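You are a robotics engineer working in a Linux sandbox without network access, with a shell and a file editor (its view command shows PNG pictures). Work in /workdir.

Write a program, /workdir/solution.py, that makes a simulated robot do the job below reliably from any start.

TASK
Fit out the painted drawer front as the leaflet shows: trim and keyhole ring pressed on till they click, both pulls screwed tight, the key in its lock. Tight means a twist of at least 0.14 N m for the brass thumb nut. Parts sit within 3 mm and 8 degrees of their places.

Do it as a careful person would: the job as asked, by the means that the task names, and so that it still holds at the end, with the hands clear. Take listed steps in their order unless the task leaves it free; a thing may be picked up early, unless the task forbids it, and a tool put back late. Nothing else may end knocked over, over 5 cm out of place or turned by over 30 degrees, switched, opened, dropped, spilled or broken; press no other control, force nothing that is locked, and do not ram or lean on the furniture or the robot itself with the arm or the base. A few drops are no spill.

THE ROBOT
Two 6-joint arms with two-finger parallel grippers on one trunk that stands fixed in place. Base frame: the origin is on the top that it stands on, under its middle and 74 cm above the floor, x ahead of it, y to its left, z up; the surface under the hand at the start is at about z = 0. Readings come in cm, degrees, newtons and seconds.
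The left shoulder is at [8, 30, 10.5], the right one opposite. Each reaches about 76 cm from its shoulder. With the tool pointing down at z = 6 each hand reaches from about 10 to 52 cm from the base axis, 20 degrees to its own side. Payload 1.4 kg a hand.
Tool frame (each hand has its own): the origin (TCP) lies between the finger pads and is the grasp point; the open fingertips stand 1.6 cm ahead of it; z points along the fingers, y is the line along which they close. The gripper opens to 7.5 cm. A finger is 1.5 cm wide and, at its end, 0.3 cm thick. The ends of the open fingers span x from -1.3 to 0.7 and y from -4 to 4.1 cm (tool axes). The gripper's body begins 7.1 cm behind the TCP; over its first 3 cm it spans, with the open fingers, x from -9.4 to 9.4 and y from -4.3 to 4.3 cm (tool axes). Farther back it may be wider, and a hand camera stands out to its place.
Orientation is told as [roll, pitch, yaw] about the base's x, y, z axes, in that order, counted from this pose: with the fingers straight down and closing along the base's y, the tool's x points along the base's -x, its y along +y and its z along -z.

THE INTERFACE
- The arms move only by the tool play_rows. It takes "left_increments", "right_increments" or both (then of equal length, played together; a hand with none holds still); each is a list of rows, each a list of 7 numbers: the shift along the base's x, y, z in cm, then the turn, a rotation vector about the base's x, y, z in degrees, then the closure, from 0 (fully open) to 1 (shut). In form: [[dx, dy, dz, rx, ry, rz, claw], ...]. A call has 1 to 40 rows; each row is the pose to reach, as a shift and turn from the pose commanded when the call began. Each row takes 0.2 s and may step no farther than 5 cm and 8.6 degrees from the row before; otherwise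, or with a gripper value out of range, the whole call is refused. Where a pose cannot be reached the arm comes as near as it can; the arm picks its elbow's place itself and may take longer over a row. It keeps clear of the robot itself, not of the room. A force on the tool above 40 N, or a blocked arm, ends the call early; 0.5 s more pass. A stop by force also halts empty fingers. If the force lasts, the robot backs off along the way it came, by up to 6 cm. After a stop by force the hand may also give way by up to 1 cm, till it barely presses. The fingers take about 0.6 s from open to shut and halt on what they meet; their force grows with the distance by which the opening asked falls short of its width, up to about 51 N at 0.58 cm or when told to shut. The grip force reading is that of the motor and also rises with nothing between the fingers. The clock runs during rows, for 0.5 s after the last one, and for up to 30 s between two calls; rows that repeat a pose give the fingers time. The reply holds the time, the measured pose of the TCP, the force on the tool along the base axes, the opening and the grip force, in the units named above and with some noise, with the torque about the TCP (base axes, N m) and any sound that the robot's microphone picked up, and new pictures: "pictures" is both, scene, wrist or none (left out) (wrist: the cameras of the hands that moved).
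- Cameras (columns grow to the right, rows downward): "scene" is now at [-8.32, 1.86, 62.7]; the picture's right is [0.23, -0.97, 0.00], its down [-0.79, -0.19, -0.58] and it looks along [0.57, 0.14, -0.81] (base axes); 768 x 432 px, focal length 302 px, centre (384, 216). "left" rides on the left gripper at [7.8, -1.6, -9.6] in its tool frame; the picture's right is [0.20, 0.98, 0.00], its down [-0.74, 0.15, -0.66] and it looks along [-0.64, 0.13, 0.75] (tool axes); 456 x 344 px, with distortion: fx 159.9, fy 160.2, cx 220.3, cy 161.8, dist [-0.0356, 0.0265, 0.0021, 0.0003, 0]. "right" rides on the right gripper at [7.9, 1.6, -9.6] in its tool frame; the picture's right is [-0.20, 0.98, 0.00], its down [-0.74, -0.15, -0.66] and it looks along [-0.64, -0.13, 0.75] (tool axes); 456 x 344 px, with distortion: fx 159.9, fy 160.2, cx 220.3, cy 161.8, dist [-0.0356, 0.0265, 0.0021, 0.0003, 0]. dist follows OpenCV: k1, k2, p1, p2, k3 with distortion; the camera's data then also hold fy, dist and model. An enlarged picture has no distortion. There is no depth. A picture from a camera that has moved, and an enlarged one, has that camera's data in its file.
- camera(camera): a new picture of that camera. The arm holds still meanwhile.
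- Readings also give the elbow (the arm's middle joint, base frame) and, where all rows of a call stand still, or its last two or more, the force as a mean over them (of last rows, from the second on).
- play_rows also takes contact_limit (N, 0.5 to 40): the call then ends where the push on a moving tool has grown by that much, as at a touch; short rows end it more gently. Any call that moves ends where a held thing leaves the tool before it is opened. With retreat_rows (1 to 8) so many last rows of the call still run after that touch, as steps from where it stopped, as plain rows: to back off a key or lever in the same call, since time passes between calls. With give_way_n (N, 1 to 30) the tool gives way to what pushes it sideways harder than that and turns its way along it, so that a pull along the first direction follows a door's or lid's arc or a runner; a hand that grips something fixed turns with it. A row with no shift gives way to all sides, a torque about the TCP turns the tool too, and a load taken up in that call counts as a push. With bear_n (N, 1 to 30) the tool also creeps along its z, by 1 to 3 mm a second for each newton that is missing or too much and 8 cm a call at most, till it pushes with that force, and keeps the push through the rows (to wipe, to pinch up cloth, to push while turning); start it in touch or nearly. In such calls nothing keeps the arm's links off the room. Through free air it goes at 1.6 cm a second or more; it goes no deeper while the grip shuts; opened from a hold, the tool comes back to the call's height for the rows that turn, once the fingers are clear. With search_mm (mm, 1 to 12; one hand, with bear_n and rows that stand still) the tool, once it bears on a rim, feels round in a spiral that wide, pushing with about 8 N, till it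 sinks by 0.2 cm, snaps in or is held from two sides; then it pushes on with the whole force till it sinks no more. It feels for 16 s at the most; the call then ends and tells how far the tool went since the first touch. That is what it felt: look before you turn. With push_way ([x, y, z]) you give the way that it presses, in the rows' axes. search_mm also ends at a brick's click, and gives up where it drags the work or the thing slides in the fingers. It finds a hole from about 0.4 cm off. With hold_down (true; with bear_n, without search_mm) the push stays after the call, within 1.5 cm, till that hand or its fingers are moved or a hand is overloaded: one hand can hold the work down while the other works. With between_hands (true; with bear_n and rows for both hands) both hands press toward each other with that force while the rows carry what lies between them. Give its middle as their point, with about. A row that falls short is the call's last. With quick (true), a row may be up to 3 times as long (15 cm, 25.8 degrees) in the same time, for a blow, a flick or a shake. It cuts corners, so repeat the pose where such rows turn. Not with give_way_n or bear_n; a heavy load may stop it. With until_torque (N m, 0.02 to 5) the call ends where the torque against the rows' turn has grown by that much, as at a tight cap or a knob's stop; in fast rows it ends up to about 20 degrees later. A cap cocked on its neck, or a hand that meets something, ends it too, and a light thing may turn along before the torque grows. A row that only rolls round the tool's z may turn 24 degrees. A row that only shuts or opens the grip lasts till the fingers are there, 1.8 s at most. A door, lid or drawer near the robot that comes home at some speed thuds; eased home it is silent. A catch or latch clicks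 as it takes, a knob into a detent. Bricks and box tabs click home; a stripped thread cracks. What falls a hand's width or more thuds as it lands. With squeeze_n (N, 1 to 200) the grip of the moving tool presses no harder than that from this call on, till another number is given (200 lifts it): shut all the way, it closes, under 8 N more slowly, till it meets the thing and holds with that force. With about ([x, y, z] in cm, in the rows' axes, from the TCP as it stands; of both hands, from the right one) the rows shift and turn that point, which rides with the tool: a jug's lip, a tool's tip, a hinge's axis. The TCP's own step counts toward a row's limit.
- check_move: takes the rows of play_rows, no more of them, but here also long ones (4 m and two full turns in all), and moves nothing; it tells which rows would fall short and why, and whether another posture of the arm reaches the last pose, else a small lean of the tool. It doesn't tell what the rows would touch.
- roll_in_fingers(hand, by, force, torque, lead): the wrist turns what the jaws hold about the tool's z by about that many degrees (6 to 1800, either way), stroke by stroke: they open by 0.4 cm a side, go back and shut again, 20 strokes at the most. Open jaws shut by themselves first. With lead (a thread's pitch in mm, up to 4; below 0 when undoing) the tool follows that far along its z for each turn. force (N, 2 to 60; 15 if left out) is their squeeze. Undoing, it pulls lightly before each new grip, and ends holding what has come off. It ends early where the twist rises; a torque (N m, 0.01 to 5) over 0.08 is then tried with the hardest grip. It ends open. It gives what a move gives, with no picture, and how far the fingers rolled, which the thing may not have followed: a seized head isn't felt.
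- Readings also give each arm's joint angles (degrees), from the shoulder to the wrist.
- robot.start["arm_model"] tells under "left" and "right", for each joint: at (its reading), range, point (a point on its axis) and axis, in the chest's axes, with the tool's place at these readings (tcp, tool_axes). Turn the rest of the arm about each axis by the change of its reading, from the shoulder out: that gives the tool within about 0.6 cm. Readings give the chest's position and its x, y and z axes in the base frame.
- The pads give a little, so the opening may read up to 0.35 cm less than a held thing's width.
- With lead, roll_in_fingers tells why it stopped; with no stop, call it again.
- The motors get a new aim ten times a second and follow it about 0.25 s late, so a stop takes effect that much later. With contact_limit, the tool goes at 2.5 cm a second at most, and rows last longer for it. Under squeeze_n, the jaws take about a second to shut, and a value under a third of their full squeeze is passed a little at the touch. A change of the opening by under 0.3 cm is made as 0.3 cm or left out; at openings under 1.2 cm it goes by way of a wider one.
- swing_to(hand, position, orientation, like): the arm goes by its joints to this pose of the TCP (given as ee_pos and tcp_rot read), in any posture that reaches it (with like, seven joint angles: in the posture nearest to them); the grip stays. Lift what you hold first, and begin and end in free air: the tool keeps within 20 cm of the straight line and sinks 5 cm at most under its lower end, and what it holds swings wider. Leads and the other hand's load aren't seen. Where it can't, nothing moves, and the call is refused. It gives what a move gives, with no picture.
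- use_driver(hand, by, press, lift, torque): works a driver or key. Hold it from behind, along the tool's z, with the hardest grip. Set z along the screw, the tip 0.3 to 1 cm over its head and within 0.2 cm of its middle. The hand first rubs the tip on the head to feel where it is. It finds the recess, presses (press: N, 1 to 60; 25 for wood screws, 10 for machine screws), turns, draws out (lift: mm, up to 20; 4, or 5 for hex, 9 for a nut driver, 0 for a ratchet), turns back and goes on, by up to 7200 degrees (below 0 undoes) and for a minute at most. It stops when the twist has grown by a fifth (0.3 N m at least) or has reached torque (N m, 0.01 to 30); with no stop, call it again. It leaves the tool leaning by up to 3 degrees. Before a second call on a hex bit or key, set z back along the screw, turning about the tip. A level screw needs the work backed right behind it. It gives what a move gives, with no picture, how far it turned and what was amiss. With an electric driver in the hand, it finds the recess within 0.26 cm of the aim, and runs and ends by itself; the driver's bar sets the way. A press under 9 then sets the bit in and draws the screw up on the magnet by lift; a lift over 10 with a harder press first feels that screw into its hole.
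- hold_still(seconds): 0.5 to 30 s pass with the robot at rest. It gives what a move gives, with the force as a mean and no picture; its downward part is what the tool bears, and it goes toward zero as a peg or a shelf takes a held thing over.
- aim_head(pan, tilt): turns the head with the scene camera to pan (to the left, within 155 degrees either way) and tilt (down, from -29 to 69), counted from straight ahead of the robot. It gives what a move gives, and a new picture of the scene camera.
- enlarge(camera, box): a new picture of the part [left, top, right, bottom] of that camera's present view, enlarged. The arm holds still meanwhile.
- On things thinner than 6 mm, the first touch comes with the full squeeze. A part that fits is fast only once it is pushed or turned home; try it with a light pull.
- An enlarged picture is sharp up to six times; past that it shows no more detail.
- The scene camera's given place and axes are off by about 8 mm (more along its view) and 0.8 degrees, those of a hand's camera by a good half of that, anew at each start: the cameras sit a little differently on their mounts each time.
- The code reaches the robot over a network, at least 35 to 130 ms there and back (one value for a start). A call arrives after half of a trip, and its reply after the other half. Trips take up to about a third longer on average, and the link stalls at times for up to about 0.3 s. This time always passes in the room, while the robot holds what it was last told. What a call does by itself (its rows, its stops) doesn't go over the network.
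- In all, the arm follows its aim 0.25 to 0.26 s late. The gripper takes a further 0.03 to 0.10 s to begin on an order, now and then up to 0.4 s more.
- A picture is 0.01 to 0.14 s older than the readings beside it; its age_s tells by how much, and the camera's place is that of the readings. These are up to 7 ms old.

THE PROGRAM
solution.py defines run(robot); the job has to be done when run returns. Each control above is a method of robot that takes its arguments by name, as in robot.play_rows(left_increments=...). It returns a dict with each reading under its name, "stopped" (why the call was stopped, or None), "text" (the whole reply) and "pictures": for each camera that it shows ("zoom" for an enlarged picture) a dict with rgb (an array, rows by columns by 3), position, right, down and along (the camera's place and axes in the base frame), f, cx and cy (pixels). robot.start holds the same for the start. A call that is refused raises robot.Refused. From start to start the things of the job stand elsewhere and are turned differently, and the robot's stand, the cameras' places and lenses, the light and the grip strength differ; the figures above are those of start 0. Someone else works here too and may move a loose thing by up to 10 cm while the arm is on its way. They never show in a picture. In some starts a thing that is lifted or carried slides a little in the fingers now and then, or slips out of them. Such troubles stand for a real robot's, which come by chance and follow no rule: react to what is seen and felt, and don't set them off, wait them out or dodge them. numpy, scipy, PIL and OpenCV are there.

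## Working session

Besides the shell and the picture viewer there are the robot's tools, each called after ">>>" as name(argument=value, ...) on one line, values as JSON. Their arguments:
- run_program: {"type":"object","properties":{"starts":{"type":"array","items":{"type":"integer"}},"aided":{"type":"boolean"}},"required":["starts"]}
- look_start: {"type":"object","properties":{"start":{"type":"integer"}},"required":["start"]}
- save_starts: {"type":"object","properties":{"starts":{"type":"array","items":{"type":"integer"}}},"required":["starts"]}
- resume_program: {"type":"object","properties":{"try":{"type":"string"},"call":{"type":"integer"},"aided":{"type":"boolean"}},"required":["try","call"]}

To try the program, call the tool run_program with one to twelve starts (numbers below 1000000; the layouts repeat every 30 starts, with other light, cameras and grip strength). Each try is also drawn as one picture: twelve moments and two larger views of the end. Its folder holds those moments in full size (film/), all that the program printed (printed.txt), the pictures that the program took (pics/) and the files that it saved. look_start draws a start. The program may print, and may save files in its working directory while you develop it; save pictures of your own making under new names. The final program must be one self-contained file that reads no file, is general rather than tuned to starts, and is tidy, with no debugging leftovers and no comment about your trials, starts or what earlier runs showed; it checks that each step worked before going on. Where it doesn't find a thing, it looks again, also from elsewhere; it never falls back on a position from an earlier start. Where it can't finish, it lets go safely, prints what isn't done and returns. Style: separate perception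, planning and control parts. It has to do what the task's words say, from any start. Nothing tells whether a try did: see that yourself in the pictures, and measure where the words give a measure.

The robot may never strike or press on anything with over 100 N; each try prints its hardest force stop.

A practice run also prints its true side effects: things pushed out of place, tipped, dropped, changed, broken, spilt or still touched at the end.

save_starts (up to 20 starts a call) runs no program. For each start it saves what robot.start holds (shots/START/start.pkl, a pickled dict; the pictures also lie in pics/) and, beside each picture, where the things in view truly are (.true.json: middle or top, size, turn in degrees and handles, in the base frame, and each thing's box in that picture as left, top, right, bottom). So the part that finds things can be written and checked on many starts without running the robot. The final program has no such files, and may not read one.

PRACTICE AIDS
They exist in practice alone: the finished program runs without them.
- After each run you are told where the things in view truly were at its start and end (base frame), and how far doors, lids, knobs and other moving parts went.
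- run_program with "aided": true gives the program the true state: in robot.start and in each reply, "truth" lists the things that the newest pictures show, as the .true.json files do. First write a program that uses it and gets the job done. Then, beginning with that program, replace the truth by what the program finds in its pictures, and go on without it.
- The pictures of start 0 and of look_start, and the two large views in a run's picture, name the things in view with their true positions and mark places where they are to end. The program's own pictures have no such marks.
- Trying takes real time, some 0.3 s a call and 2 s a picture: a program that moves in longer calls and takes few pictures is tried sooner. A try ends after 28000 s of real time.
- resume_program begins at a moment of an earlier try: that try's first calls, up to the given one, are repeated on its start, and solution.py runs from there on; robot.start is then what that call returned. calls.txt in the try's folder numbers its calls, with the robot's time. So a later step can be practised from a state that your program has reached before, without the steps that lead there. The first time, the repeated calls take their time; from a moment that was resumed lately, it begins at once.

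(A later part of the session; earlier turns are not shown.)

```bash
cd /workdir; wc -l src/*.py; ls; ls dev
```

```text
    15 src/p00_head.py
   100 src/p10_geometry.py
    98 src/p20_shapes.py
   163 src/p25_kit.py
   107 src/p27_parts.py
   127 src/p28_bench.py
   318 src/p30_vision.py
   247 src/p35_finding.py
    90 src/p50_kinematics.py
    79 src/p55_errors.py
   311 src/p60_planning.py
   105 src/p65_link.py
   225 src/p70_arm.py
   420 src/p80_hand.py
   182 src/p90_job.py
  2587 total
dev
pics
runs
shots
solution.py
src
src_020
src_021
src_023
src_025
start0
__pycache__
ba.py
ba2.py
base.py
build.py
exp.py
exp2.py
exp_rub.py
find_test.py
fing.py
harness.py
hd.py
head_test.py
keydim.py
keyset.py
m1.py
m2.py
m3.py
m4.py
m5.py
m6.py
m7.py
m8.py
m9.py
mont.py
odd_test.py
ortho.py
pics.py
plan_test.py
replay.py
rows.py
sb.sh
stitch.py
stock_test.py
sub.py
t.py
tools.py
tr.sh
```

```bash
cd /workdir; cat src/p90*.py
```

```text
# ======================================================================================
# The job
# ======================================================================================

class Job:
    ATTEMPTS = 14
    SEARCH_PLACES = [np.array([x, s * y, SHEET_LEVEL]) for ring in
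                     (((17, 41), (2, 42), (-12, 36), (15, 28)), ((21, 12), (0, 12), (-13, 12))) for s in SIGNS for x, y in ring]

    def __init__(self, robot):
        link = Link(robot)
        self.head, self.bench = Head(link), Bench()
        link.base = inverse(self.head.find_kit())
        left, right = Arm(link, "left"), Arm(link, "right")
        mast = (*apply(link.base, [(0, 0, 0), (-3, 0, 60)]), 3.0)
        self.hands = {arm.side: Hand(arm, self.bench, [mast, *other.linkage.limbs(PARKED)])
                      for arm, other in ((left, right), (right, left))}
        self.trouble = np.zeros(3)    # where the last setback happened

    def use(self, side):
        """Parks the other hand, and makes this one ready."""
        for other in self.hands.keys() - {side}:
            self.hands[other].park()
        if not self.hands[side].calibrated:
            self.hands[side].calibrate()
        return self.hands[side]

    # ---- finding parts

    def search_from_above(self):
        bodies = []
        for hand in self.hands.values():
            hand.park()
            bodies += [(limbs_shape(hand.arm.linkage.limbs(hand.arm.angles())), np.eye(4)), hand.arm.gripper()]
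        wide, enlarged = self.head.overview(self.bench.scenery(), bodies)
        self.bench.leaflet = self.bench.leaflet or moved(leaflet_pieces(), find_leaflet(wide))
        known = list(self.bench.parts)
        self.bench.clutter = survey(self.bench, enlarged, bodies).clutter()
        for part in set(self.bench.parts) - set(known):
            part.quality = min(part.quality, SURE_QUALITY - 0.01)

    def search_near(self, place):
        ways = {side: hand.space().vantage(place[None], (0, 0, 12), range(-90, 91, 30)) for side, hand in self.hands.items()}
        side = min(ways, key=lambda side: ways[side][0] + self.hands[side].parked)
        if np.isfinite(ways[side][0]):
            hand = self.use(side)
            hand.arm.opening = OPEN_GAP
            hand.hover(ways[side][1])
            hand.look()
            hand.search()

    def searches(self):
        """Ways to look for a part: with the head, then with a hand, first near where one has gone missing."""
        for _ in range(3):
            yield self.search_from_above
            for place in sorted(self.SEARCH_PLACES, key=lambda place: np.linalg.norm(place - self.trouble)):
                yield functools.partial(self.search_near, place)
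            yield self.bench.expect_key

    def take_stock(self):
        """Looks round once, until all the parts are well seen, so that no hand comes down on one."""
        with setback_noted():
            self.search_from_above()
        for place in [part.middle() for part in self.bench.loose() if part.quality < 0.6] + self.SEARCH_PLACES:
            if not self.bench.knows_all(0.6):
                with setback_noted():
                    self.search_near(place)

    def find(self, kind, searches):
        """The loose part to take next: one that is in the way on the board, else the one that was seen best."""
        while not self.bench.loose(kind):
            search = next(searches, None)
            if search is None:
                raise Unfinished(f"no {kind.name} is to be found")
            search()
        return max(self.bench.loose(kind), key=lambda part: part.quality + within(part.middle(), BOARD_OUTLINE))

    # ---- fitting parts

    def plan(self, part):
        part.pose = self.bench.relief([part]).unsunk(part.kind.shape, part.pose)
        seats = self.bench.seats_under(part) or self.bench.free_seats(part.kind)
        others = [other.pose for other in self.bench.loose(part.kind) if other is not part]
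        tools = {side: hand.arm.pose() for side, hand in self.hands.items()}
        for caution in (0, 1.5, 5, 20):
            spaces = {side: hand.space([part], caution) for side, hand in self.hands.items()}
            planner = MovePlanner(part.kind, seats, spaces)
            move = planner.best(part.pose, others, tools)
            if planner.is_blocked(move):
                move = planner.drag(part.pose) or move
            if np.isfinite(move.cost) and not self.use(move.side).is_kept_from(move):
                return move
        self.bench.refute(part)
        raise Setback(f"the {part.kind.name} can't be taken where it lies")

    def approach(self, part):
        """Brings a hand over the part until a close look bears out the plan; gives the part as seen, and the plan."""
        move = self.plan(part)
        for looks_left in (3, 2, 1, 0):
            hand = self.use(move.side)
            hand.arm.opening = move.width + part.kind.play
            hand.hover(move.tool(), 5)
            if looks_left:
                part = hand.examine(part)
                before, move = move, self.plan(part)
                if move.resembles(before):
                    break
        return part, move

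    def carry(self, part):
        """Takes the part to a seat, or to a stop on its way there; tells whether it is fitted."""
        part, move = self.approach(part)
        hand = self.hands[move.side]
        if not move.width:
            hand.drag(part, move)
            return False
        if move.seat is None:
            hand.take(part, move)
            hand.put_down(move.goal)
            return False
        fitter = (NutTurner if part.kind.fixing == "screw" else Fitter)(hand, part, move)
        if self.bench.seats_under(part):
            fitter.take_over()
        else:
            hand.take(part, move)
            fitter.put_on()
        fitter.finish()
        part.pose, part.seat, hand.arm.link.clicked = fitter.goal, move.seat, False
        return True

    def recover(self):
        """Frees the hands after a setback, and looks there for any part that has gone missing."""
        for hand in self.hands.values():
            if hand.blind_looks > 6:
                raise Unfinished("the drawer front isn't seen where it was")
            if not hand.parked:
                self.trouble = hand.arm.pose()[:3, 3] * [1, 1, 0]
                hand.back_off()
        if not self.bench.knows_all():
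            self.search_near(self.trouble)

    def fit_one(self, kind):
        searches, upset = self.searches(), False
        for _ in range(self.ATTEMPTS):
            with setback_noted():
                was_upset, upset = upset, True
                if was_upset:
                    self.recover()
                if self.carry(self.find(kind, searches)):
                    return
                upset = False
        raise Unfinished(f"a {kind.name} couldn't be fitted")

    def withdraw(self):
        for hand in [*self.hands.values()] * 3:
            with setback_noted():
                if not hand.parked and (hand.held or hand.arm.pose()[2, 3] < 5):
                    hand.back_off()
                hand.park()

    def run(self):
        try:
            self.take_stock()
            for kind in LEAFLET_ORDER:
                while self.bench.free_seats(kind):
                    self.fit_one(kind)
            print("The drawer front is fitted out.")
        except Unfinished as reason:
            missing = [f"{len(self.bench.free_seats(kind))} x {kind.name}" for kind in LEAFLET_ORDER if self.bench.free_seats(kind)]
            print(f"Stopped, as {reason}. Not fitted: {', '.join(missing)}.")
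        self.withdraw()


def run(robot):
    try:
        job = Job(robot)
    except Setback as reason:
        print(f"Nothing is fitted, as {reason}.")
    else:
        job.run()
```

```bash
cd /workdir; cat src/p80*.py
```

```text
# ======================================================================================
# Control: taking, placing and fastening parts, watched by the hand's camera
# ======================================================================================

class Hand:
    """One arm as it looks at parts, takes them and leaves them."""

    def __init__(self, arm, bench, others):
        self.arm, self.bench, self.others = arm, bench, others
        self.parked = self.calibrated = False
        self.blind_looks = 0      # how many looks in a row haven't made out the kit
        self.held = None          # the part in the fingers
        self.grip = None          # its pose in the tool's frame
        self.first_grip = None    # the same, when it was taken or had last slid
        self.width = None
        self.refuge = None        # where it can be put down again
        self.committed = False    # whether it may be fast on the board, so that it must not be lifted

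    def space(self, without=(), caution=0.0):
        return Workspace(self.arm.errors, self.others, self.bench.relief(without), self.bench.clutter, caution)

    def is_kept_from(self, move):
        """Whether the robot's own care would keep the hand from either end of the carry."""
        tools = np.array([move.tool(), move.goal @ move.grasp])
        rooms = self.space().room_to_robot(tools, self.arm.errors.angles_for(tools))
        return any(self.arm.is_kept_from(tool, move.width + 1.4) for tool in tools[rooms < Workspace.AMPLE_ROOM])

    def held_pose(self):
        return self.arm.pose() @ self.grip

    def tool_for(self, pose, height=0.0):
        """Where the tool is when the part that it holds is that high above the pose."""
        return raised(pose, height) @ inverse(self.grip)

    # ---- moving about

    def travel(self, angles):
        if np.isnan(angles).any():
            raise Setback("a place is out of reach")
        load = both_fingers(max(self.arm.opening, self.arm.gap()))
        if self.held:
            load = np.vstack([load, apply(self.grip, self.held.kind.shape.skin)])
        self.parked = False
        self.arm.swing(self.space().route(self.arm.angles(), angles, load))

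    def hover(self, tool, height=0.0):
        self.travel(self.space().lifted(self.arm.errors.angles_for(tool), tool[2, 3] + height))

    def park(self):
        if not self.parked:
            self.travel(PARKED)
            self.parked = True

    # ---- looking

    def look(self, points=None):
        """Takes a wide picture and a close one of the points, and finds the tool's pose by them."""
        views = [self.arm.view()]
        if points is not None:
            distances = np.linalg.norm((points - self.arm.pose()[:3, 3])[:, :2], axis=1)
            views.append(self.arm.view(points[distances < max(7, distances.min() + 3)]))
        carried = [(self.held.kind.shape, self.held_pose())] if self.held else []
        located = self.arm.locate(views, self.bench.scenery(), [*carried, self.arm.gripper()])
        self.blind_looks = 0 if located else self.blind_looks + 1
        return views

    def calibrate(self):
        """Finds where the camera sits, with the fingers over the bright board."""
        side = np.sign(self.arm.linkage.points[0, 1])
        for x, y in ((3, 14), (3, 6), (0, 18)):
            self.arm.opening = OPEN_GAP
            self.hover(self.space().vantage(np.array([(x, side * y, 0)]), (0, 0, 9), (0, 20, -20))[1])
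            self.calibrated = self.arm.calibrate(self.bench.scenery()) or self.calibrated
            self.look()
            if self.calibrated and not self.blind_looks:
                return
        raise Setback(f"the {self.arm.side} hand's camera doesn't make out the fingers and the board")

    def search(self, doubted=()):
        survey(self.bench, self.arm.detailed_view(), [self.arm.gripper()], doubted)

    def measure(self, part):
        """The part as a close picture shows it, and that picture."""
        view = self.look(part.outline())[-1]
        finder = Finder(view, self.bench.scenery([part]), self.bench.relief([part]), [self.arm.gripper()])
        seen = finder.refitted(part)
        seen.pose = nearest_turn(seen.pose, part.kind.symmetry, part.pose)
        return seen, view

    def examine(self, part):
        """The loose part as it looks from close by; if it isn't as expected, it is sought round about."""
        seen, view = self.measure(part)
        too_long = part.kind.shape.radius > 10
        if seen.is_sure() or seen.quality > 0.55 and (too_long or self.bench.seats_under(seen)):
            part.pose, part.quality = seen.pose, seen.quality
            return part
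        known, found = list(self.bench.parts), []
        if not too_long:
            survey(self.bench, view, [self.arm.gripper()], [part])
            found = [other for other in self.bench.loose(part.kind) if other not in known]
            if all(other.quality < 0.5 for other in found):
                self.search(found)
                found = [other for other in self.bench.loose(part.kind) if other not in known]
        best = max(found, key=lambda other: other.quality, default=part)
        if not found or best.quality < 0.5 - 0.07 * self.bench.doubts(best):
            self.bench.refute(best)
            raise Setback(f"the {part.kind.name} isn't where it was seen")
        return best

    def watch(self, goal=None):
        """Measures anew where the tool is and how the part sits in it; tells whether the pictures show that clearly."""
        if not self.grips():
            raise Setback(f"the {self.held.kind.name} has left the fingers")
        shape = self.held.kind.shape
        views = self.look(np.vstack([apply(pose, shape.skin) for pose in (self.held_pose(), goal) if pose is not None]))
        best = steady = self.fit_grip(views, self.first_grip, 0.3, 1)
        for looseness, tries, needless in ((1, 5, 0.8), (2.5, 10, 0.45)):
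            slid = self.fit_grip(views, self.grip, looseness, tries) if best.match < needless else best
            best = slid if slid.outdoes(best) else best
        if best.match > 0.45:
            self.grip = inverse(self.arm.pose()) @ best.pose
            self.first_grip = self.first_grip if best is steady else self.grip
        return best.match > 0.45

    def fit_grip(self, views, grip, looseness, tries):
        tool = self.arm.pose()
        slides = spread(np.array([0.3, 0.1, 0.3]), np.array([1.5, 5, 1.5]), tool[:3, :3], tool[:3, :3] @ (PAD - grip[:3, 3]))
        width = (0.15 + 0.35 * looseness) * views[-1].scale(apply(tool, PAD))
        return fit_shape(views, self.held.kind.shape, tool @ grip, looseness ** 2 * slides, width,
                         [(self.bench.scenery(), np.eye(4))], [self.arm.gripper()], enough=0.75, tries=tries)

    # ---- taking and leaving

    def grips(self):
        return max(0.6 * self.width, self.width - 0.42) < self.arm.gap() < self.width + 0.25

    def take(self, part, move):
        arm = self.arm
        part.pose, arm.opening = move.source, move.width + part.kind.play
        arm.glide(raised(move.tool(), 1.8))
        seen, _ = self.measure(part)
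        if seen.quality < (SURE_QUALITY if self.blind_looks else LEAST_QUALITY):
            raise Setback(f"the {part.kind.name} has moved")
        if seen.quality > 0.8 * part.quality:
            part.pose = move.source = seen.pose
        if np.linalg.norm(arm.step_to(move.tool())[:2]) > 0.3:
            arm.glide(raised(move.tool(), 1.8))
        self.width = move.width
        if not arm.close_round(move.tool()) or not self.grips():
            self.bench.refute(part)
            raise Setback(f"the fingers have missed the {part.kind.name}")
        self.bench.forget(part)
        self.held, self.committed, arm.link.clicked = part, False, False
        self.refuge = shifted(part.pose, BESIDE_HOLDER * in_holder(part.kind, part.pose))
        self.grip = self.first_grip = pinched(inverse(arm.pose()) @ part.pose, move.grasp)
        arm.rise(3.5)
        self.watch()

    def drag(self, part, move):
        self.arm.opening = 0
        self.arm.glide(raised(move.tool(), 1.8))
        self.look(part.outline())
        self.arm.glide(raised(move.tool(), 0.3), 0.3, 0.15)
        self.arm.press(7)
        self.arm.follow(np.linspace(move.tool(), move.goal @ move.grasp, 20))
        self.arm.relieve()
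        self.arm.rise(3.5)
        part.pose = move.goal

    def let_go(self, pose):
        """Opens the fingers; the part is then taken to lie loose in this pose."""
        self.arm.relieve()
        self.arm.set_gap(self.width + LEAVING_PLAY)
        self.held.pose, self.held.quality = pose, 1.0
        self.bench.parts.append(self.held)
        self.held = None

    def put_down(self, goal):
        self.hover(self.tool_for(goal), 3)
        self.watch(goal)
        self.arm.glide(self.tool_for(goal, 0.5), 0.3, 0.2)
        self.arm.shift(self.arm.step_to(self.tool_for(goal)), 0.1)
        self.let_go(toppled(self.held.kind, goal))
        self.arm.rise(3.5)

    def back_off(self):
        """Frees the hand after a setback. What it holds goes back where it came from, unless it may be fast on the board."""
        self.arm.relieve()
        refuge, self.refuge = self.refuge, None
        gripping = self.held and self.arm.gap() > 0.4 * self.width
        if gripping and refuge is not None and not self.committed:
            self.arm.rise(2.5)
            self.width = self.arm.gap()
            self.put_down(refuge)
            return
        if self.held and (gripping or self.committed):
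            self.let_go(self.held_pose())
        else:
            self.held = None
            self.arm.set_gap(min(self.arm.gap() + 1, OPEN_GAP))
        self.arm.rise(np.clip(9 - self.arm.pose()[2, 3], 0, 4))


class Fitter:
    """Puts a part on its pegs, studs or barrel, presses it home if it needs that, and checks that it sits there."""
    FIRST_PRESS = {"click": 31, "insert": 22, "lay": 0}
    LATER_PRESS = 34
    AIMS = [aim for radius in (0.09, -0.17) for aim in np.vstack([np.zeros((2, 3)), at_height(circle(radius, count=4), 0)])]

    def __init__(self, hand, part, move):
        self.hand, self.arm, self.part, self.kind = hand, hand.arm, part, part.kind
        self.move, self.goal = move, move.goal

    def offsets(self):
        return self.kind.hole_offsets(self.hand.held_pose(), self.goal)

    def align(self, aim=np.zeros(3)):
        """Holds the part's holes just above their pegs, studs or barrel, or that far aside."""
        for tolerance in (0.07, 0.07, 0.08, 0.09, 0.1, 0.12, 0.14, 0.2):
            self.arm.alight(self.hand.tool_for(shifted(self.goal, aim), self.kind.entry + 0.35))
            clear = self.hand.watch(self.goal) or tolerance > 0.1
            if clear and not self.hand.blind_looks and np.linalg.norm((self.offsets() - aim)[:, :2], axis=1).max() < tolerance:
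                return
        raise Setback(f"the {self.kind.name} can't be lined up with its place")

    def sink(self, depth):
        """Lowers the part straight down, to that depth below where it first meets its pegs, studs or barrel."""
        self.hand.committed = True
        self.arm.rise(self.kind.entry - depth - self.offsets()[:, 2].mean(), 0.08, free=False)

    def lift_off(self):
        self.arm.relieve()
        self.hand.committed = False
        self.arm.rise(max(self.kind.entry + 0.8 - self.offsets()[:, 2].min(), 0))

    def engaged(self):
        if self.arm.link.clicked:
            return True
        self.hand.watch(self.goal)
        aside, height = np.linalg.norm(self.offsets()[:, :2], axis=1).max(), self.offsets()[:, 2].max()
        return aside < 0.55 and height < self.kind.entry - min(0.6, self.kind.entry / 2)

    def heed_touch(self):
        """A part that bears on a rim but seems to be above it is farther from the camera than it was thought to be."""
        hand, excess = self.hand, self.offsets()[:, 2].min() - self.kind.entry
        if excess > 0.05:
            ray = hand.held_pose()[:3, 3] - (self.arm.pose() @ self.arm.mount)[:3, 3]
            hand.grip = hand.first_grip = inverse(self.arm.pose()) @ shifted(hand.held_pose(), -excess * ray / ray[2])

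    def engage(self):
        """Brings the part's holes onto their pegs, studs or barrel."""
        for aim in self.AIMS:
            self.align(aim)
            self.sink(0.6)
            self.arm.wriggle(0.6)
            if self.engaged():
                return
            self.heed_touch()
            self.lift_off()
        raise Setback(f"the {self.kind.name} doesn't go on")

    def put_on(self):
        hand, arm, kind = self.hand, self.arm, self.kind
        hand.hover(hand.tool_for(self.goal), kind.entry + 2)
        hand.watch(self.goal)
        self.engage()
        if kind.fixing != "click":
            arm.rise(min(0, kind.drop - self.offsets()[:, 2].mean() - arm.strain()[2]), 0.1, free=False)
        arm.press(self.FIRST_PRESS[kind.fixing])
        hand.let_go(self.goal)
        arm.rise(3.5)

    def take_over(self):
        """Goes on with a part that has been left on its pegs, studs or barrel."""
        self.part.pose = self.move.source
        self.goal = nearest_turn(self.goal, self.kind.symmetry, self.part.pose)

    def press_again(self):
        """Presses on the part's top with the fingertips or, where that is narrow, takes hold of it to press."""
        arm, width, tool = self.arm, self.move.width, self.part.pose @ self.move.grasp
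        if self.kind.fixing == "click":
            arm.opening = 0.58 * width
            arm.glide(raised(tool, self.part.outline()[:, 2].max() + 0.5 - apply(tool, FINGER_SAMPLES)[:, 2].min()), 0.3, 0.12)
        else:
            arm.glide(raised(tool, 1.8))
            if not arm.close_round(tool):
                raise Setback(f"the fingers have come down on the {self.kind.name}")
        arm.press(self.LATER_PRESS)
        arm.relieve()
        if self.kind.fixing != "click":
            arm.set_gap(width + LEAVING_PLAY)
        arm.rise(3)

    def finish(self):
        for presses_left in (2, 1, 0):
            seen, _ = self.hand.measure(self.part)
            on_seat = seen.quality > 0.45 and self.kind.is_on(seen.pose, self.goal)
            if self.arm.link.clicked and (on_seat or not seen.is_sure()):
                return
            if seen.quality > LEAST_QUALITY:
                self.part.pose = seen.pose
            if not on_seat:
                break
            down = self.kind.hole_offsets(seen.pose, self.goal)[:, 2].mean() < 0.25
            if down and (self.kind.fixing != "click" or not presses_left):
                return
            if presses_left:
                self.press_again()
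        raise Setback(f"the {self.kind.name} doesn't sit in its place")


class NutTurner(Fitter):
    """Screws a nut onto a stud, stroke by stroke, and tightens it."""
    RETURN_GAP, SQUEEZE = 3.4, 0.3
    FIRM, TIGHT = 0.08, 0.19

    def __init__(self, hand, part, move):
        super().__init__(hand, part, move)
        self.centre = self.goal[:3, 3]
        self.start, self.span = hand.space().stroke(self.tool_at(NUT.entry), self.centre)
        self.idle = 0.05    # what the joints' friction reads as while the nut runs freely

    def tool_at(self, height, axes=FINGERS_DOWN):
        """The tool round a nut that is that high above its seat, clear of the plate's boss."""
        return make_pose(axes, self.centre + Z_AXIS * (max(height + 0.3, 0.45) + 0.4) - axes @ PAD)

    def tool_round_nut(self):
        return self.tool_at(self.part.pose[2, 3] - self.centre[2], self.start[:3, :3])

    def arc(self, tool, first, last, stride):
        """The tool's poses from one clockwise turn about the stud to another."""
        turns = np.linspace(first, last, int(np.ceil(abs(last - first) / stride)) + 1)[:38]
        return [turned_about(tool, self.centre, -turn) for turn in turns]

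    def go_back(self):
        """Opens the fingers and brings them to the start of the stroke."""
        turn = (yaw_of(self.start) - yaw_of(self.arm.pose()) + 40) % 360 - 40
        self.arm.set_gap(self.RETURN_GAP)
        self.arm.roll(self.arc(self.tool_round_nut(), turn, 0, 24), self.RETURN_GAP, quick=True, free=True)

    def put_on(self):
        """Turns the nut on the stud's end under a light push. One that has taken its thread can't stray aside."""
        hand, arm = self.hand, self.arm
        for _ in range(3):
            tool, span = hand.space().stroke(hand.tool_for(self.goal, NUT.entry), self.centre)
            self.goal = raised(tool @ hand.grip, -NUT.entry)
            hand.hover(tool, 2)
            hand.watch(self.goal)
            self.align()
            self.sink(0.55)
            arm.follow(self.arc(arm.pose(), 0, span, 8))
            self.idle = np.clip(arm.twist(), 0.02, 0.13)
            if not hand.watch(self.goal) or hand.blind_looks or np.linalg.norm(self.offsets()[0, :2]) < 0.35:
                hand.let_go(raised(self.move.seat, NUT.drop))
                self.go_back()
                return
            self.lift_off()
        raise Setback("the thumb nut doesn't take its thread")

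    def take_over(self):
        self.arm.opening = self.RETURN_GAP
        self.hand.hover(self.tool_round_nut(), 3)
        self.height()
        self.arm.glide(raised(self.tool_round_nut(), 1.8))
        if not self.arm.descend(self.tool_round_nut()):
            raise Setback("the fingers have come down on the thumb nut")

    def height(self):
        """How high the nut still stands above its seat."""
        views = self.hand.look(self.part.outline())
        fit = fit_shape(views, NUT.shape, self.part.pose, spread(np.array([0.03, 0.03, 0.2]), 0.3), 14,
                        [(self.hand.bench.scenery([self.part]), np.eye(4))], [self.arm.gripper()], enough=0.6, tries=4)
        if fit.match < 0.35 or self.hand.blind_looks > 1:
            raise Setback("the thumb nut isn't seen on its stud")
        height = fit.pose[2, 3] - self.centre[2]
        self.part.pose = raised(self.move.seat, height)
        return height

    def run_down(self):
        """Makes quick strokes with a light grip until the nut is nearly down or sinks no more."""
        heights = [self.height()]
        while np.mean(heights[-2:]) > 0.14 and (len(heights) < 4 or heights[-4] - heights[-1] > 0.05):
            self.arm.roll(self.arc(self.tool_round_nut(), 0, self.span, 18), self.move.width - self.SQUEEZE, quick=True)
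            self.go_back()
            heights.append(self.height())

    def tighten(self):
        """Makes a stroke with the full grip and a light push, a little at a time; tells whether the nut has become tight."""
        tool = self.tool_round_nut()
        self.arm.roll([tool], self.RETURN_GAP, free=True)
        self.arm.set_gap(0)
        self.arm.rise(-0.3, free=False)
        turn, twists = 0, [0]
        while turn < self.span and sum(twist > self.FIRM for twist in twists) < 10:
            stride = min(8 if twists[-1] > self.FIRM else 16, self.span - turn)
            self.arm.follow(self.arc(tool, turn, turn + stride, 8))
            turn += stride
            twists.append(self.arm.twist() - self.idle)
            if min(twists[-2:]) > self.TIGHT or twists[-1] > self.TIGHT + 0.08:
                return True
        return False

    def finish(self):
        self.run_down()
        strokes_when_down = 0
        for _ in range(24):
            if self.tighten():
                break
            self.go_back()
            strokes_when_down += self.height() < 0.06
            if strokes_when_down * self.span > 900:
                print("A thumb nut slips in the fingers before it is felt to be tight.")
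                break
        self.arm.relieve()
        self.arm.set_gap(self.RETURN_GAP)
        self.arm.rise(3.5)
        if self.height() > 0.15:
            raise Setback("the thumb nut has stuck on its way down")
```

```bash
cd /workdir; cat src/p30*.py
```

```text
# ======================================================================================
# Perception: fitting the models to pictures
# ======================================================================================

COLOURS = {
    "table": (80, 74, 68), "sheet": (175, 160, 130), "ply_edge": (110, 95, 65), "block": (180, 148, 98),
    "block_side": (135, 105, 65), "paint": (210, 120, 42), "paint_side": (115, 55, 28),
    "bare": (172, 142, 92), "peg": (125, 95, 58), "peg_top": (190, 152, 102), "steel": (150, 146, 140),
    "barrel": (150, 85, 35), "bright_steel": (185, 185, 185), "hole": (25, 18, 12),
    "walnut": (88, 62, 48), "walnut_side": (55, 36, 28), "gold": (215, 158, 48), "orange": (215, 100, 35),
    "teal": (45, 128, 112), "teal_side": (28, 85, 72), "brass": (140, 100, 32), "brass_face": (150, 110, 36),
    "bore": (85, 60, 22), "key": (125, 118, 105), "key_face": (125, 112, 90), "finger": (45, 44, 42),
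    "paper": (190, 180, 165),
}
MATERIALS = list(COLOURS)
MIRRORING = ("key", "key_face")
SHINY = (*MIRRORING, "brass", "brass_face", "bore", "steel", "barrel")
GROUNDS = ("table", "sheet", "block", "paint", "bare")
BRASS_TINT = np.array([0.25, 0.75, -0.2])
NEAR_PLANE, EDGE_SPACING = 0.5, 2.7


def tones(rgb):
    """Two hue measures and a brightness; their differences hardly depend on the light."""
    logs = np.log(np.asarray(rgb, np.float32) + 8)
    red, green, blue = logs[..., 0], logs[..., 1], logs[..., 2]
    return np.stack([red - green, (red + green) / 2 - blue, 0.15 * red + 0.25 * green + 0.1 * blue], axis=-1)


def contrast(inner, outer):
    """The change of tones across an edge; zero where shine makes it unsure. Brass walls mirror the ground."""
    if inner == "brass" and outer in GROUNDS:
        return -BRASS_TINT
    change = tones(COLOURS[outer]) - tones(COLOURS[inner])
    unsure = inner in MIRRORING or np.linalg.norm(change) < 0.45 and (inner in SHINY or outer in SHINY)
    return 0 * change if unsure else change


CONTRASTS = np.array([[contrast(inner, outer) for outer in MATERIALS] for inner in MATERIALS])


class View:
    """A picture without distortion, and the pose of its camera."""

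    def __init__(self, rgb, focal, centre, pose):
        self.rgb, self.focal, self.centre, self.pose = rgb, focal, np.asarray(centre, float), pose
        self.size = np.array(rgb.shape[1::-1])

    def smooth(self):
        return cv2.GaussianBlur(self.rgb.astype(np.float32), (0, 0), 0.7)

    def halved(self):
        width, height = self.size // 2
        rgb = cv2.resize(self.rgb[:2 * height, :2 * width], (width, height), interpolation=cv2.INTER_AREA)
        return View(rgb, self.focal / 2, self.centre / 2, self.pose)

    def cropped(self, low, high):
        return View(self.rgb[low[1]:high[1], low[0]:high[0]], self.focal, self.centre - low, self.pose)

    def window(self, points, margin):
        """The corners of the part of the picture that shows the points."""
        pixels = self.project(points)
        low = np.clip(pixels.min(axis=0) - margin, 0, self.size - 8).astype(int)
        return low, np.clip(pixels.max(axis=0) + margin, low + 8, self.size).astype(int)

    def pixels(self, in_camera):
        return self.centre + self.focal * in_camera[..., :2] / np.maximum(in_camera[..., 2:], 1e-3)

    def project(self, points):
        return self.pixels(apply(inverse(self.pose), points))

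    def scale(self, place):
        """Pixels to the centimetre at that place."""
        return self.focal / max(apply(inverse(self.pose), place)[2], 5)

    def rays(self, pixels):
        slopes = (np.asarray(pixels, float) - self.centre) / self.focal
        return np.concatenate([slopes, np.ones_like(slopes[..., :1])], axis=-1) @ self.pose[:3, :3].T

    def on_level(self, pixels, z):
        """Where the rays through the pixels meet the level z."""
        rays = self.rays(pixels)
        return self.pose[:3, 3] + rays * (z - self.pose[2, 3]) / np.minimum(rays[..., 2:], -1e-3)

    def inside(self, pixels, margin=0):
        return np.all((pixels >= margin) & (pixels < self.size - margin), axis=-1)

    def shows(self, points):
        return self.inside(self.project(points)).all()

    def sample(self, pixels, image=None):
        grid = (pixels - 0.5).astype(np.float32)
        return cv2.remap(self.smooth if image is None else image, grid[..., 0], grid[..., 1], cv2.INTER_LINEAR,
                         borderMode=cv2.BORDER_REPLICATE)

    def limits(self):
        """Planes (normal, offset) in the camera's frame that bound what it shows, with a small margin."""
        low, high = (-20 - self.centre) / self.focal, (self.size + 20 - self.centre) / self.focal
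        return np.array([[0, 0, 1, -NEAR_PLANE], [1, 0, -low[0], 0], [0, 1, -low[1], 0],
                         [-1, 0, high[0], 0], [0, -1, high[1], 0]])


def clip_polygon(points, planes):
    for plane in planes:
        side = points @ plane[:3] + plane[3]
        if len(points) == 0 or side.min() >= 0:
            continue
        after, side_after = np.roll(points, -1, axis=0), np.roll(side, -1)
        crosses = (side >= 0) != (side_after >= 0)
        share = side / np.where(crosses, side - side_after, 1)
        both = np.stack([points, points + share[:, None] * (after - points)], axis=1)
        points = both[np.c_[side >= 0, crosses]]
    return points


class Drawing:
    """What a view would show of some bodies, which are (shape, pose) pairs, the hindmost first."""

    def __init__(self, view, bodies, under=None):
        self.view, self.under = view, under
        self.ids = np.zeros(view.rgb.shape[:2], np.int32) if under is None else under.ids.copy()
        self.materials = [MATERIALS.index("table")] if under is None else list(under.materials)
        self.levels = [TABLE_LEVEL] if under is None else list(under.levels)
        self.planes = [np.r_[Z_AXIS, -np.inf]] if under is None else list(under.planes)
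        self.outlines = [self.draw(shape, pose) for shape, pose in bodies]

    def draw(self, shape, pose):
        view, planes, outlines = self.view, self.view.limits(), []
        to_camera = inverse(view.pose) @ pose
        if np.any((apply(to_camera, shape.corners) @ planes[:, :3].T + planes[:, 3]).max(axis=0) < 0):
            return outlines
        points = apply(to_camera, shape.points)
        sides = points @ planes[:, :3].T + planes[:, 3]
        hidden = (np.maximum.reduceat(sides, shape.ends[:-1]) < 0).any(axis=1)
        cut = (np.minimum.reduceat(sides, shape.ends[:-1]) < 0).any(axis=1)
        levels = np.minimum.reduceat(apply(pose, shape.points)[:, 2], shape.ends[:-1])
        normals = shape.normals @ pose[:3, :3].T
        fronts = np.where(normals.any(axis=1, keepdims=True), np.c_[normals, (normals * apply(pose, shape.middles)).sum(axis=1)],
                          np.c_[np.tile(Z_AXIS, (len(levels), 1)), levels])
        for index in shape.painting_order(inverse(to_camera)[:3, 3]):
            if hidden[index]:
                continue
            piece, outline = shape.pieces[index], points[shape.ends[index]:shape.ends[index + 1]]
            if piece.normal is None:
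                outline = outline[outline[:, 2] > NEAR_PLANE]
                outline = outline[cv2.convexHull(view.pixels(outline).astype(np.float32), returnPoints=False)[:, 0]]
            if cut[index]:
                outline = clip_polygon(outline, planes)
            if len(outline) < 3:
                continue
            pixels = view.pixels(outline)
            if cv2.contourArea(pixels.astype(np.float32), True) < 0:
                outline, pixels = outline[::-1], pixels[::-1]
            cv2.fillPoly(self.ids, [np.round((pixels - 0.5) * 16).astype(np.int32)], len(self.materials), shift=4)
            outlines.append((len(self.materials), piece.weight, outline))
            self.materials.append(MATERIALS.index(piece.material))
            self.levels.append(levels[index])
            self.planes.append(fronts[index])
        return outlines

    def material_map(self):
        return np.array(self.materials, np.uint8)[self.ids]

    def level_map(self):
        """The least height that what each pixel shows may have."""
        return np.array(self.levels, np.float32)[self.ids]

    def edges(self, body, spacing):
        """Evenly spaced samples of a body's visible edges between different materials."""
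        view, outlines = self.view, [o for o in self.outlines[body] if o[1] > 0]
        if not outlines:
            return None
        starts = np.vstack([o[2] for o in outlines])
        ends = np.vstack([np.roll(o[2], -1, axis=0) for o in outlines])
        owner = np.repeat(np.arange(len(outlines)), [len(o[2]) for o in outlines])
        run = view.pixels(ends) - view.pixels(starts)
        length = np.linalg.norm(run, axis=1) + 1e-9
        total = np.cumsum(length)
        marks = np.arange(spacing / 2, total[-1], spacing)
        index = np.searchsorted(total, marks)
        share = (1 - (total[index] - marks) / length[index])[:, None]
        near, far = (1 - share) / starts[index, 2:], share / ends[index, 2:]
        points = (near * starts[index] + far * ends[index]) / (near + far)
        normals = run[index, ::-1] * [1, -1] / length[index, None]
        pixels = view.pixels(points)
        keep = view.inside(pixels, 4)
        points, normals, pixels, owner = points[keep], normals[keep], pixels[keep], owner[index][keep]
        inner, outer = (self.ids[tuple((pixels + side * normals).astype(int).T[::-1])] for side in (-1.5, 1.8))
        ids, materials = np.array([o[0] for o in outlines])[owner], np.array(self.materials)
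        points = apply(view.pose, points)
        keep = (inner == ids) & (outer < ids) & (materials[inner] != materials[outer])
        if self.under is not None:
            planes = np.array(self.planes)[self.under.ids[tuple(pixels.astype(int).T[::-1])]]
            keep &= (points * planes[:, :3]).sum(axis=1) > planes[:, 3] - 0.4
        if not keep.any():
            return None
        return Edges(view, points[keep], pixels[keep], normals[keep], materials[inner[keep]],
                     materials[outer[keep]], np.array([o[1] for o in outlines])[owner[keep]])


@dataclass
class Edges:
    """Edge samples of a model in one view, and how far from them the picture shows its edges."""
    view: View
    points: np.ndarray
    pixels: np.ndarray
    normals: np.ndarray
    inner: np.ndarray
    outer: np.ndarray
    weights: np.ndarray
    offsets: np.ndarray = None
    strengths: np.ndarray = None

    def search(self, reach):
        """Finds, along each normal, the nearby change of colour that suits the two materials best."""
        stride = max(0.5, reach / 14)
        steps = np.arange(-np.ceil(reach / stride) - 3, np.ceil(reach / stride) + 4) * stride
        lines = self.pixels[:, None] + steps[None, :, None] * self.normals[:, None]
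        along = self.normals[:, None, ::-1] * [1, -1] * max(1.0, stride)
        colour = sum(self.view.sample(lines + side * along) for side in (-1, 0, 1)) / 3
        tone = tones(colour)
        change = tone[:, 4:] - tone[:, :-4]
        expected = CONTRASTS[self.inner, self.outer]
        size = np.linalg.norm(expected, axis=1, keepdims=True)
        unsure = size == 0
        magnitude = np.linalg.norm(change, axis=2)
        matching = np.einsum("nsk,nk->ns", change, expected / np.maximum(size, 1e-6))
        response = np.where(unsure, magnitude, np.maximum(matching, 0) ** 2 / (magnitude + 1e-6))
        middle, rows = steps[2:-2], np.arange(len(lines))
        peaks = (response[:, 1:-1] >= response[:, :-2]) & (response[:, 1:-1] > response[:, 2:])
        best = 1 + np.argmax(peaks * response[:, 1:-1] * np.exp(-0.5 * (middle[1:-1] / (0.7 * reach)) ** 2), axis=1)
        self.strengths = peaks[rows, best - 1] * response[rows, best] / np.where(unsure, 0.3, 0.6 * size)[:, 0]
        self.offsets = middle[best] + stride * self.centre_of_change(colour, best + 2)
        self.strengths *= self.view.inside(self.pixels + self.offsets[:, None] * self.normals, 2)
        return self

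    @staticmethod
    def centre_of_change(colour, index):
        """Where, counted from the index, each line of colours is half way through its change."""
        window = np.clip(index[:, None] + np.arange(-3, 4), 0, colour.shape[1] - 1)
        local = colour[np.arange(len(colour))[:, None], window]
        slope = np.maximum(np.einsum("nsk,nk->ns", np.diff(local, axis=1), local[:, -1] - local[:, 0]), 0) ** 2
        return slope @ (np.arange(6) - 2.5) / (slope.sum(axis=1) + 1e-9)

    def trust(self):
        return self.weights * np.clip((self.strengths - 0.12) / 0.4, 0, 1)

    def linearised(self, change, origin):
        """Residuals in pixels once the body has undergone a change, and their slopes for a further step."""
        view, points = self.view, apply(change, self.points)
        in_camera = apply(inverse(view.pose), points)
        residuals = ((view.pixels(in_camera) - self.pixels) * self.normals).sum(axis=1) - self.offsets
        slope = np.c_[self.normals, -(self.normals * in_camera[:, :2]).sum(axis=1) / in_camera[:, 2]]
        slope = slope * (view.focal / in_camera[:, 2:]) @ view.pose[:3, :3].T
        return residuals, np.c_[slope, np.radians(np.cross(points - origin, slope))]


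@dataclass
class Fit:
    pose: np.ndarray
    covariance: np.ndarray
    match: float = 0.0      # the share of the model's edge samples that the pictures bear out
    samples: float = 0.0

    def outdoes(self, other):
        """Whether clearly more edges speak for this fit; one that hides the shape matches well with few."""
        gain = (self.match - 0.25) * self.samples - (other.match - 0.25) * other.samples
        return self.match > 0.5 and gain > max(0.12 * other.samples, 6)


def spread(shift, turn, axes=np.eye(3), lever=np.zeros(3)):
    """The covariance of a pose that may shift along and turn about the axes, about a point a lever away."""
    mixing = np.zeros((6, 6))
    mixing[:3, :3] = axes * shift
    mixing[3:, 3:] = axes * turn
    mixing[:3, 3:] = np.radians(np.cross(lever, mixing[3:, 3:].T)).T
    return mixing @ mixing.T


def fit_shape(views, shape, prior, covariance, width, behind=(), in_front=(), enough=0.0, tries=8):
    """Moves a shape until its edges lie on those of the views, which at first may be `width` pixels off.

    It is drawn toward the prior pose as firmly as the covariance says. Until the match is good enough,
    it is tried again from other poses round about.
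    """
    grounds = [Drawing(view, behind) for view in views]
    steps = np.random.default_rng(0).multivariate_normal(np.zeros(6), covariance, tries - 1)
    fits = []
    for step in (np.zeros(6), *steps):
        fits.append(settle(grounds, shape, nudged(prior, step), prior, covariance, width / (1.5 if fits else 1), in_front))
        if fits[-1].match >= enough:
            break
    return max(fits, key=lambda fit: fit.match)


def settle(grounds, shape, pose, prior, covariance, width, in_front):
    """One fit from a first pose, with edge searches that narrow step by step."""
    firmness = np.linalg.inv(covariance)
    finest = max(ground.view.focal for ground in grounds)
    for reach in [reach for reach in (40, 28, 20, 14, 9, 6) if reach <= width] + [4, 3, 2]:
        found = [Drawing(ground.view, [(shape, pose), *in_front], ground).edges(0, EDGE_SPACING) for ground in grounds]
        found = [edges.search(max(2.0, reach * edges.view.focal / finest)) for edges in found if edges is not None]
        if not found:
            return Fit(prior, covariance)
        drawn = inverse(pose)
        widths = np.concatenate([np.full(len(e.points), max(2.0, reach * e.view.focal / finest)) for e in found])
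        trust = np.concatenate([e.trust() for e in found])
        for narrowing in (0.8, 0.6, 0.45, 0.3, 0.3):
            residuals, slopes = map(np.concatenate, zip(*(e.linearised(pose @ drawn, pose[:3, 3]) for e in found)))
            weights = trust / (1 + (residuals / (narrowing * widths)) ** 2) ** 2 / (0.45 * widths) ** 2
            normal = slopes.T @ (slopes * weights[:, None]) + firmness
            step = np.linalg.solve(normal, firmness @ step_between(pose, prior) - slopes.T @ (weights * residuals))
            pose = nudged(pose, step)
    counted = np.concatenate([e.weights for e in found])
    match = (np.minimum(2 * trust, counted) / (1 + (residuals / 1.2) ** 4)).sum() / (counted.sum() + 1)
    return Fit(pose, np.linalg.inv(normal), match, counted.sum())
```

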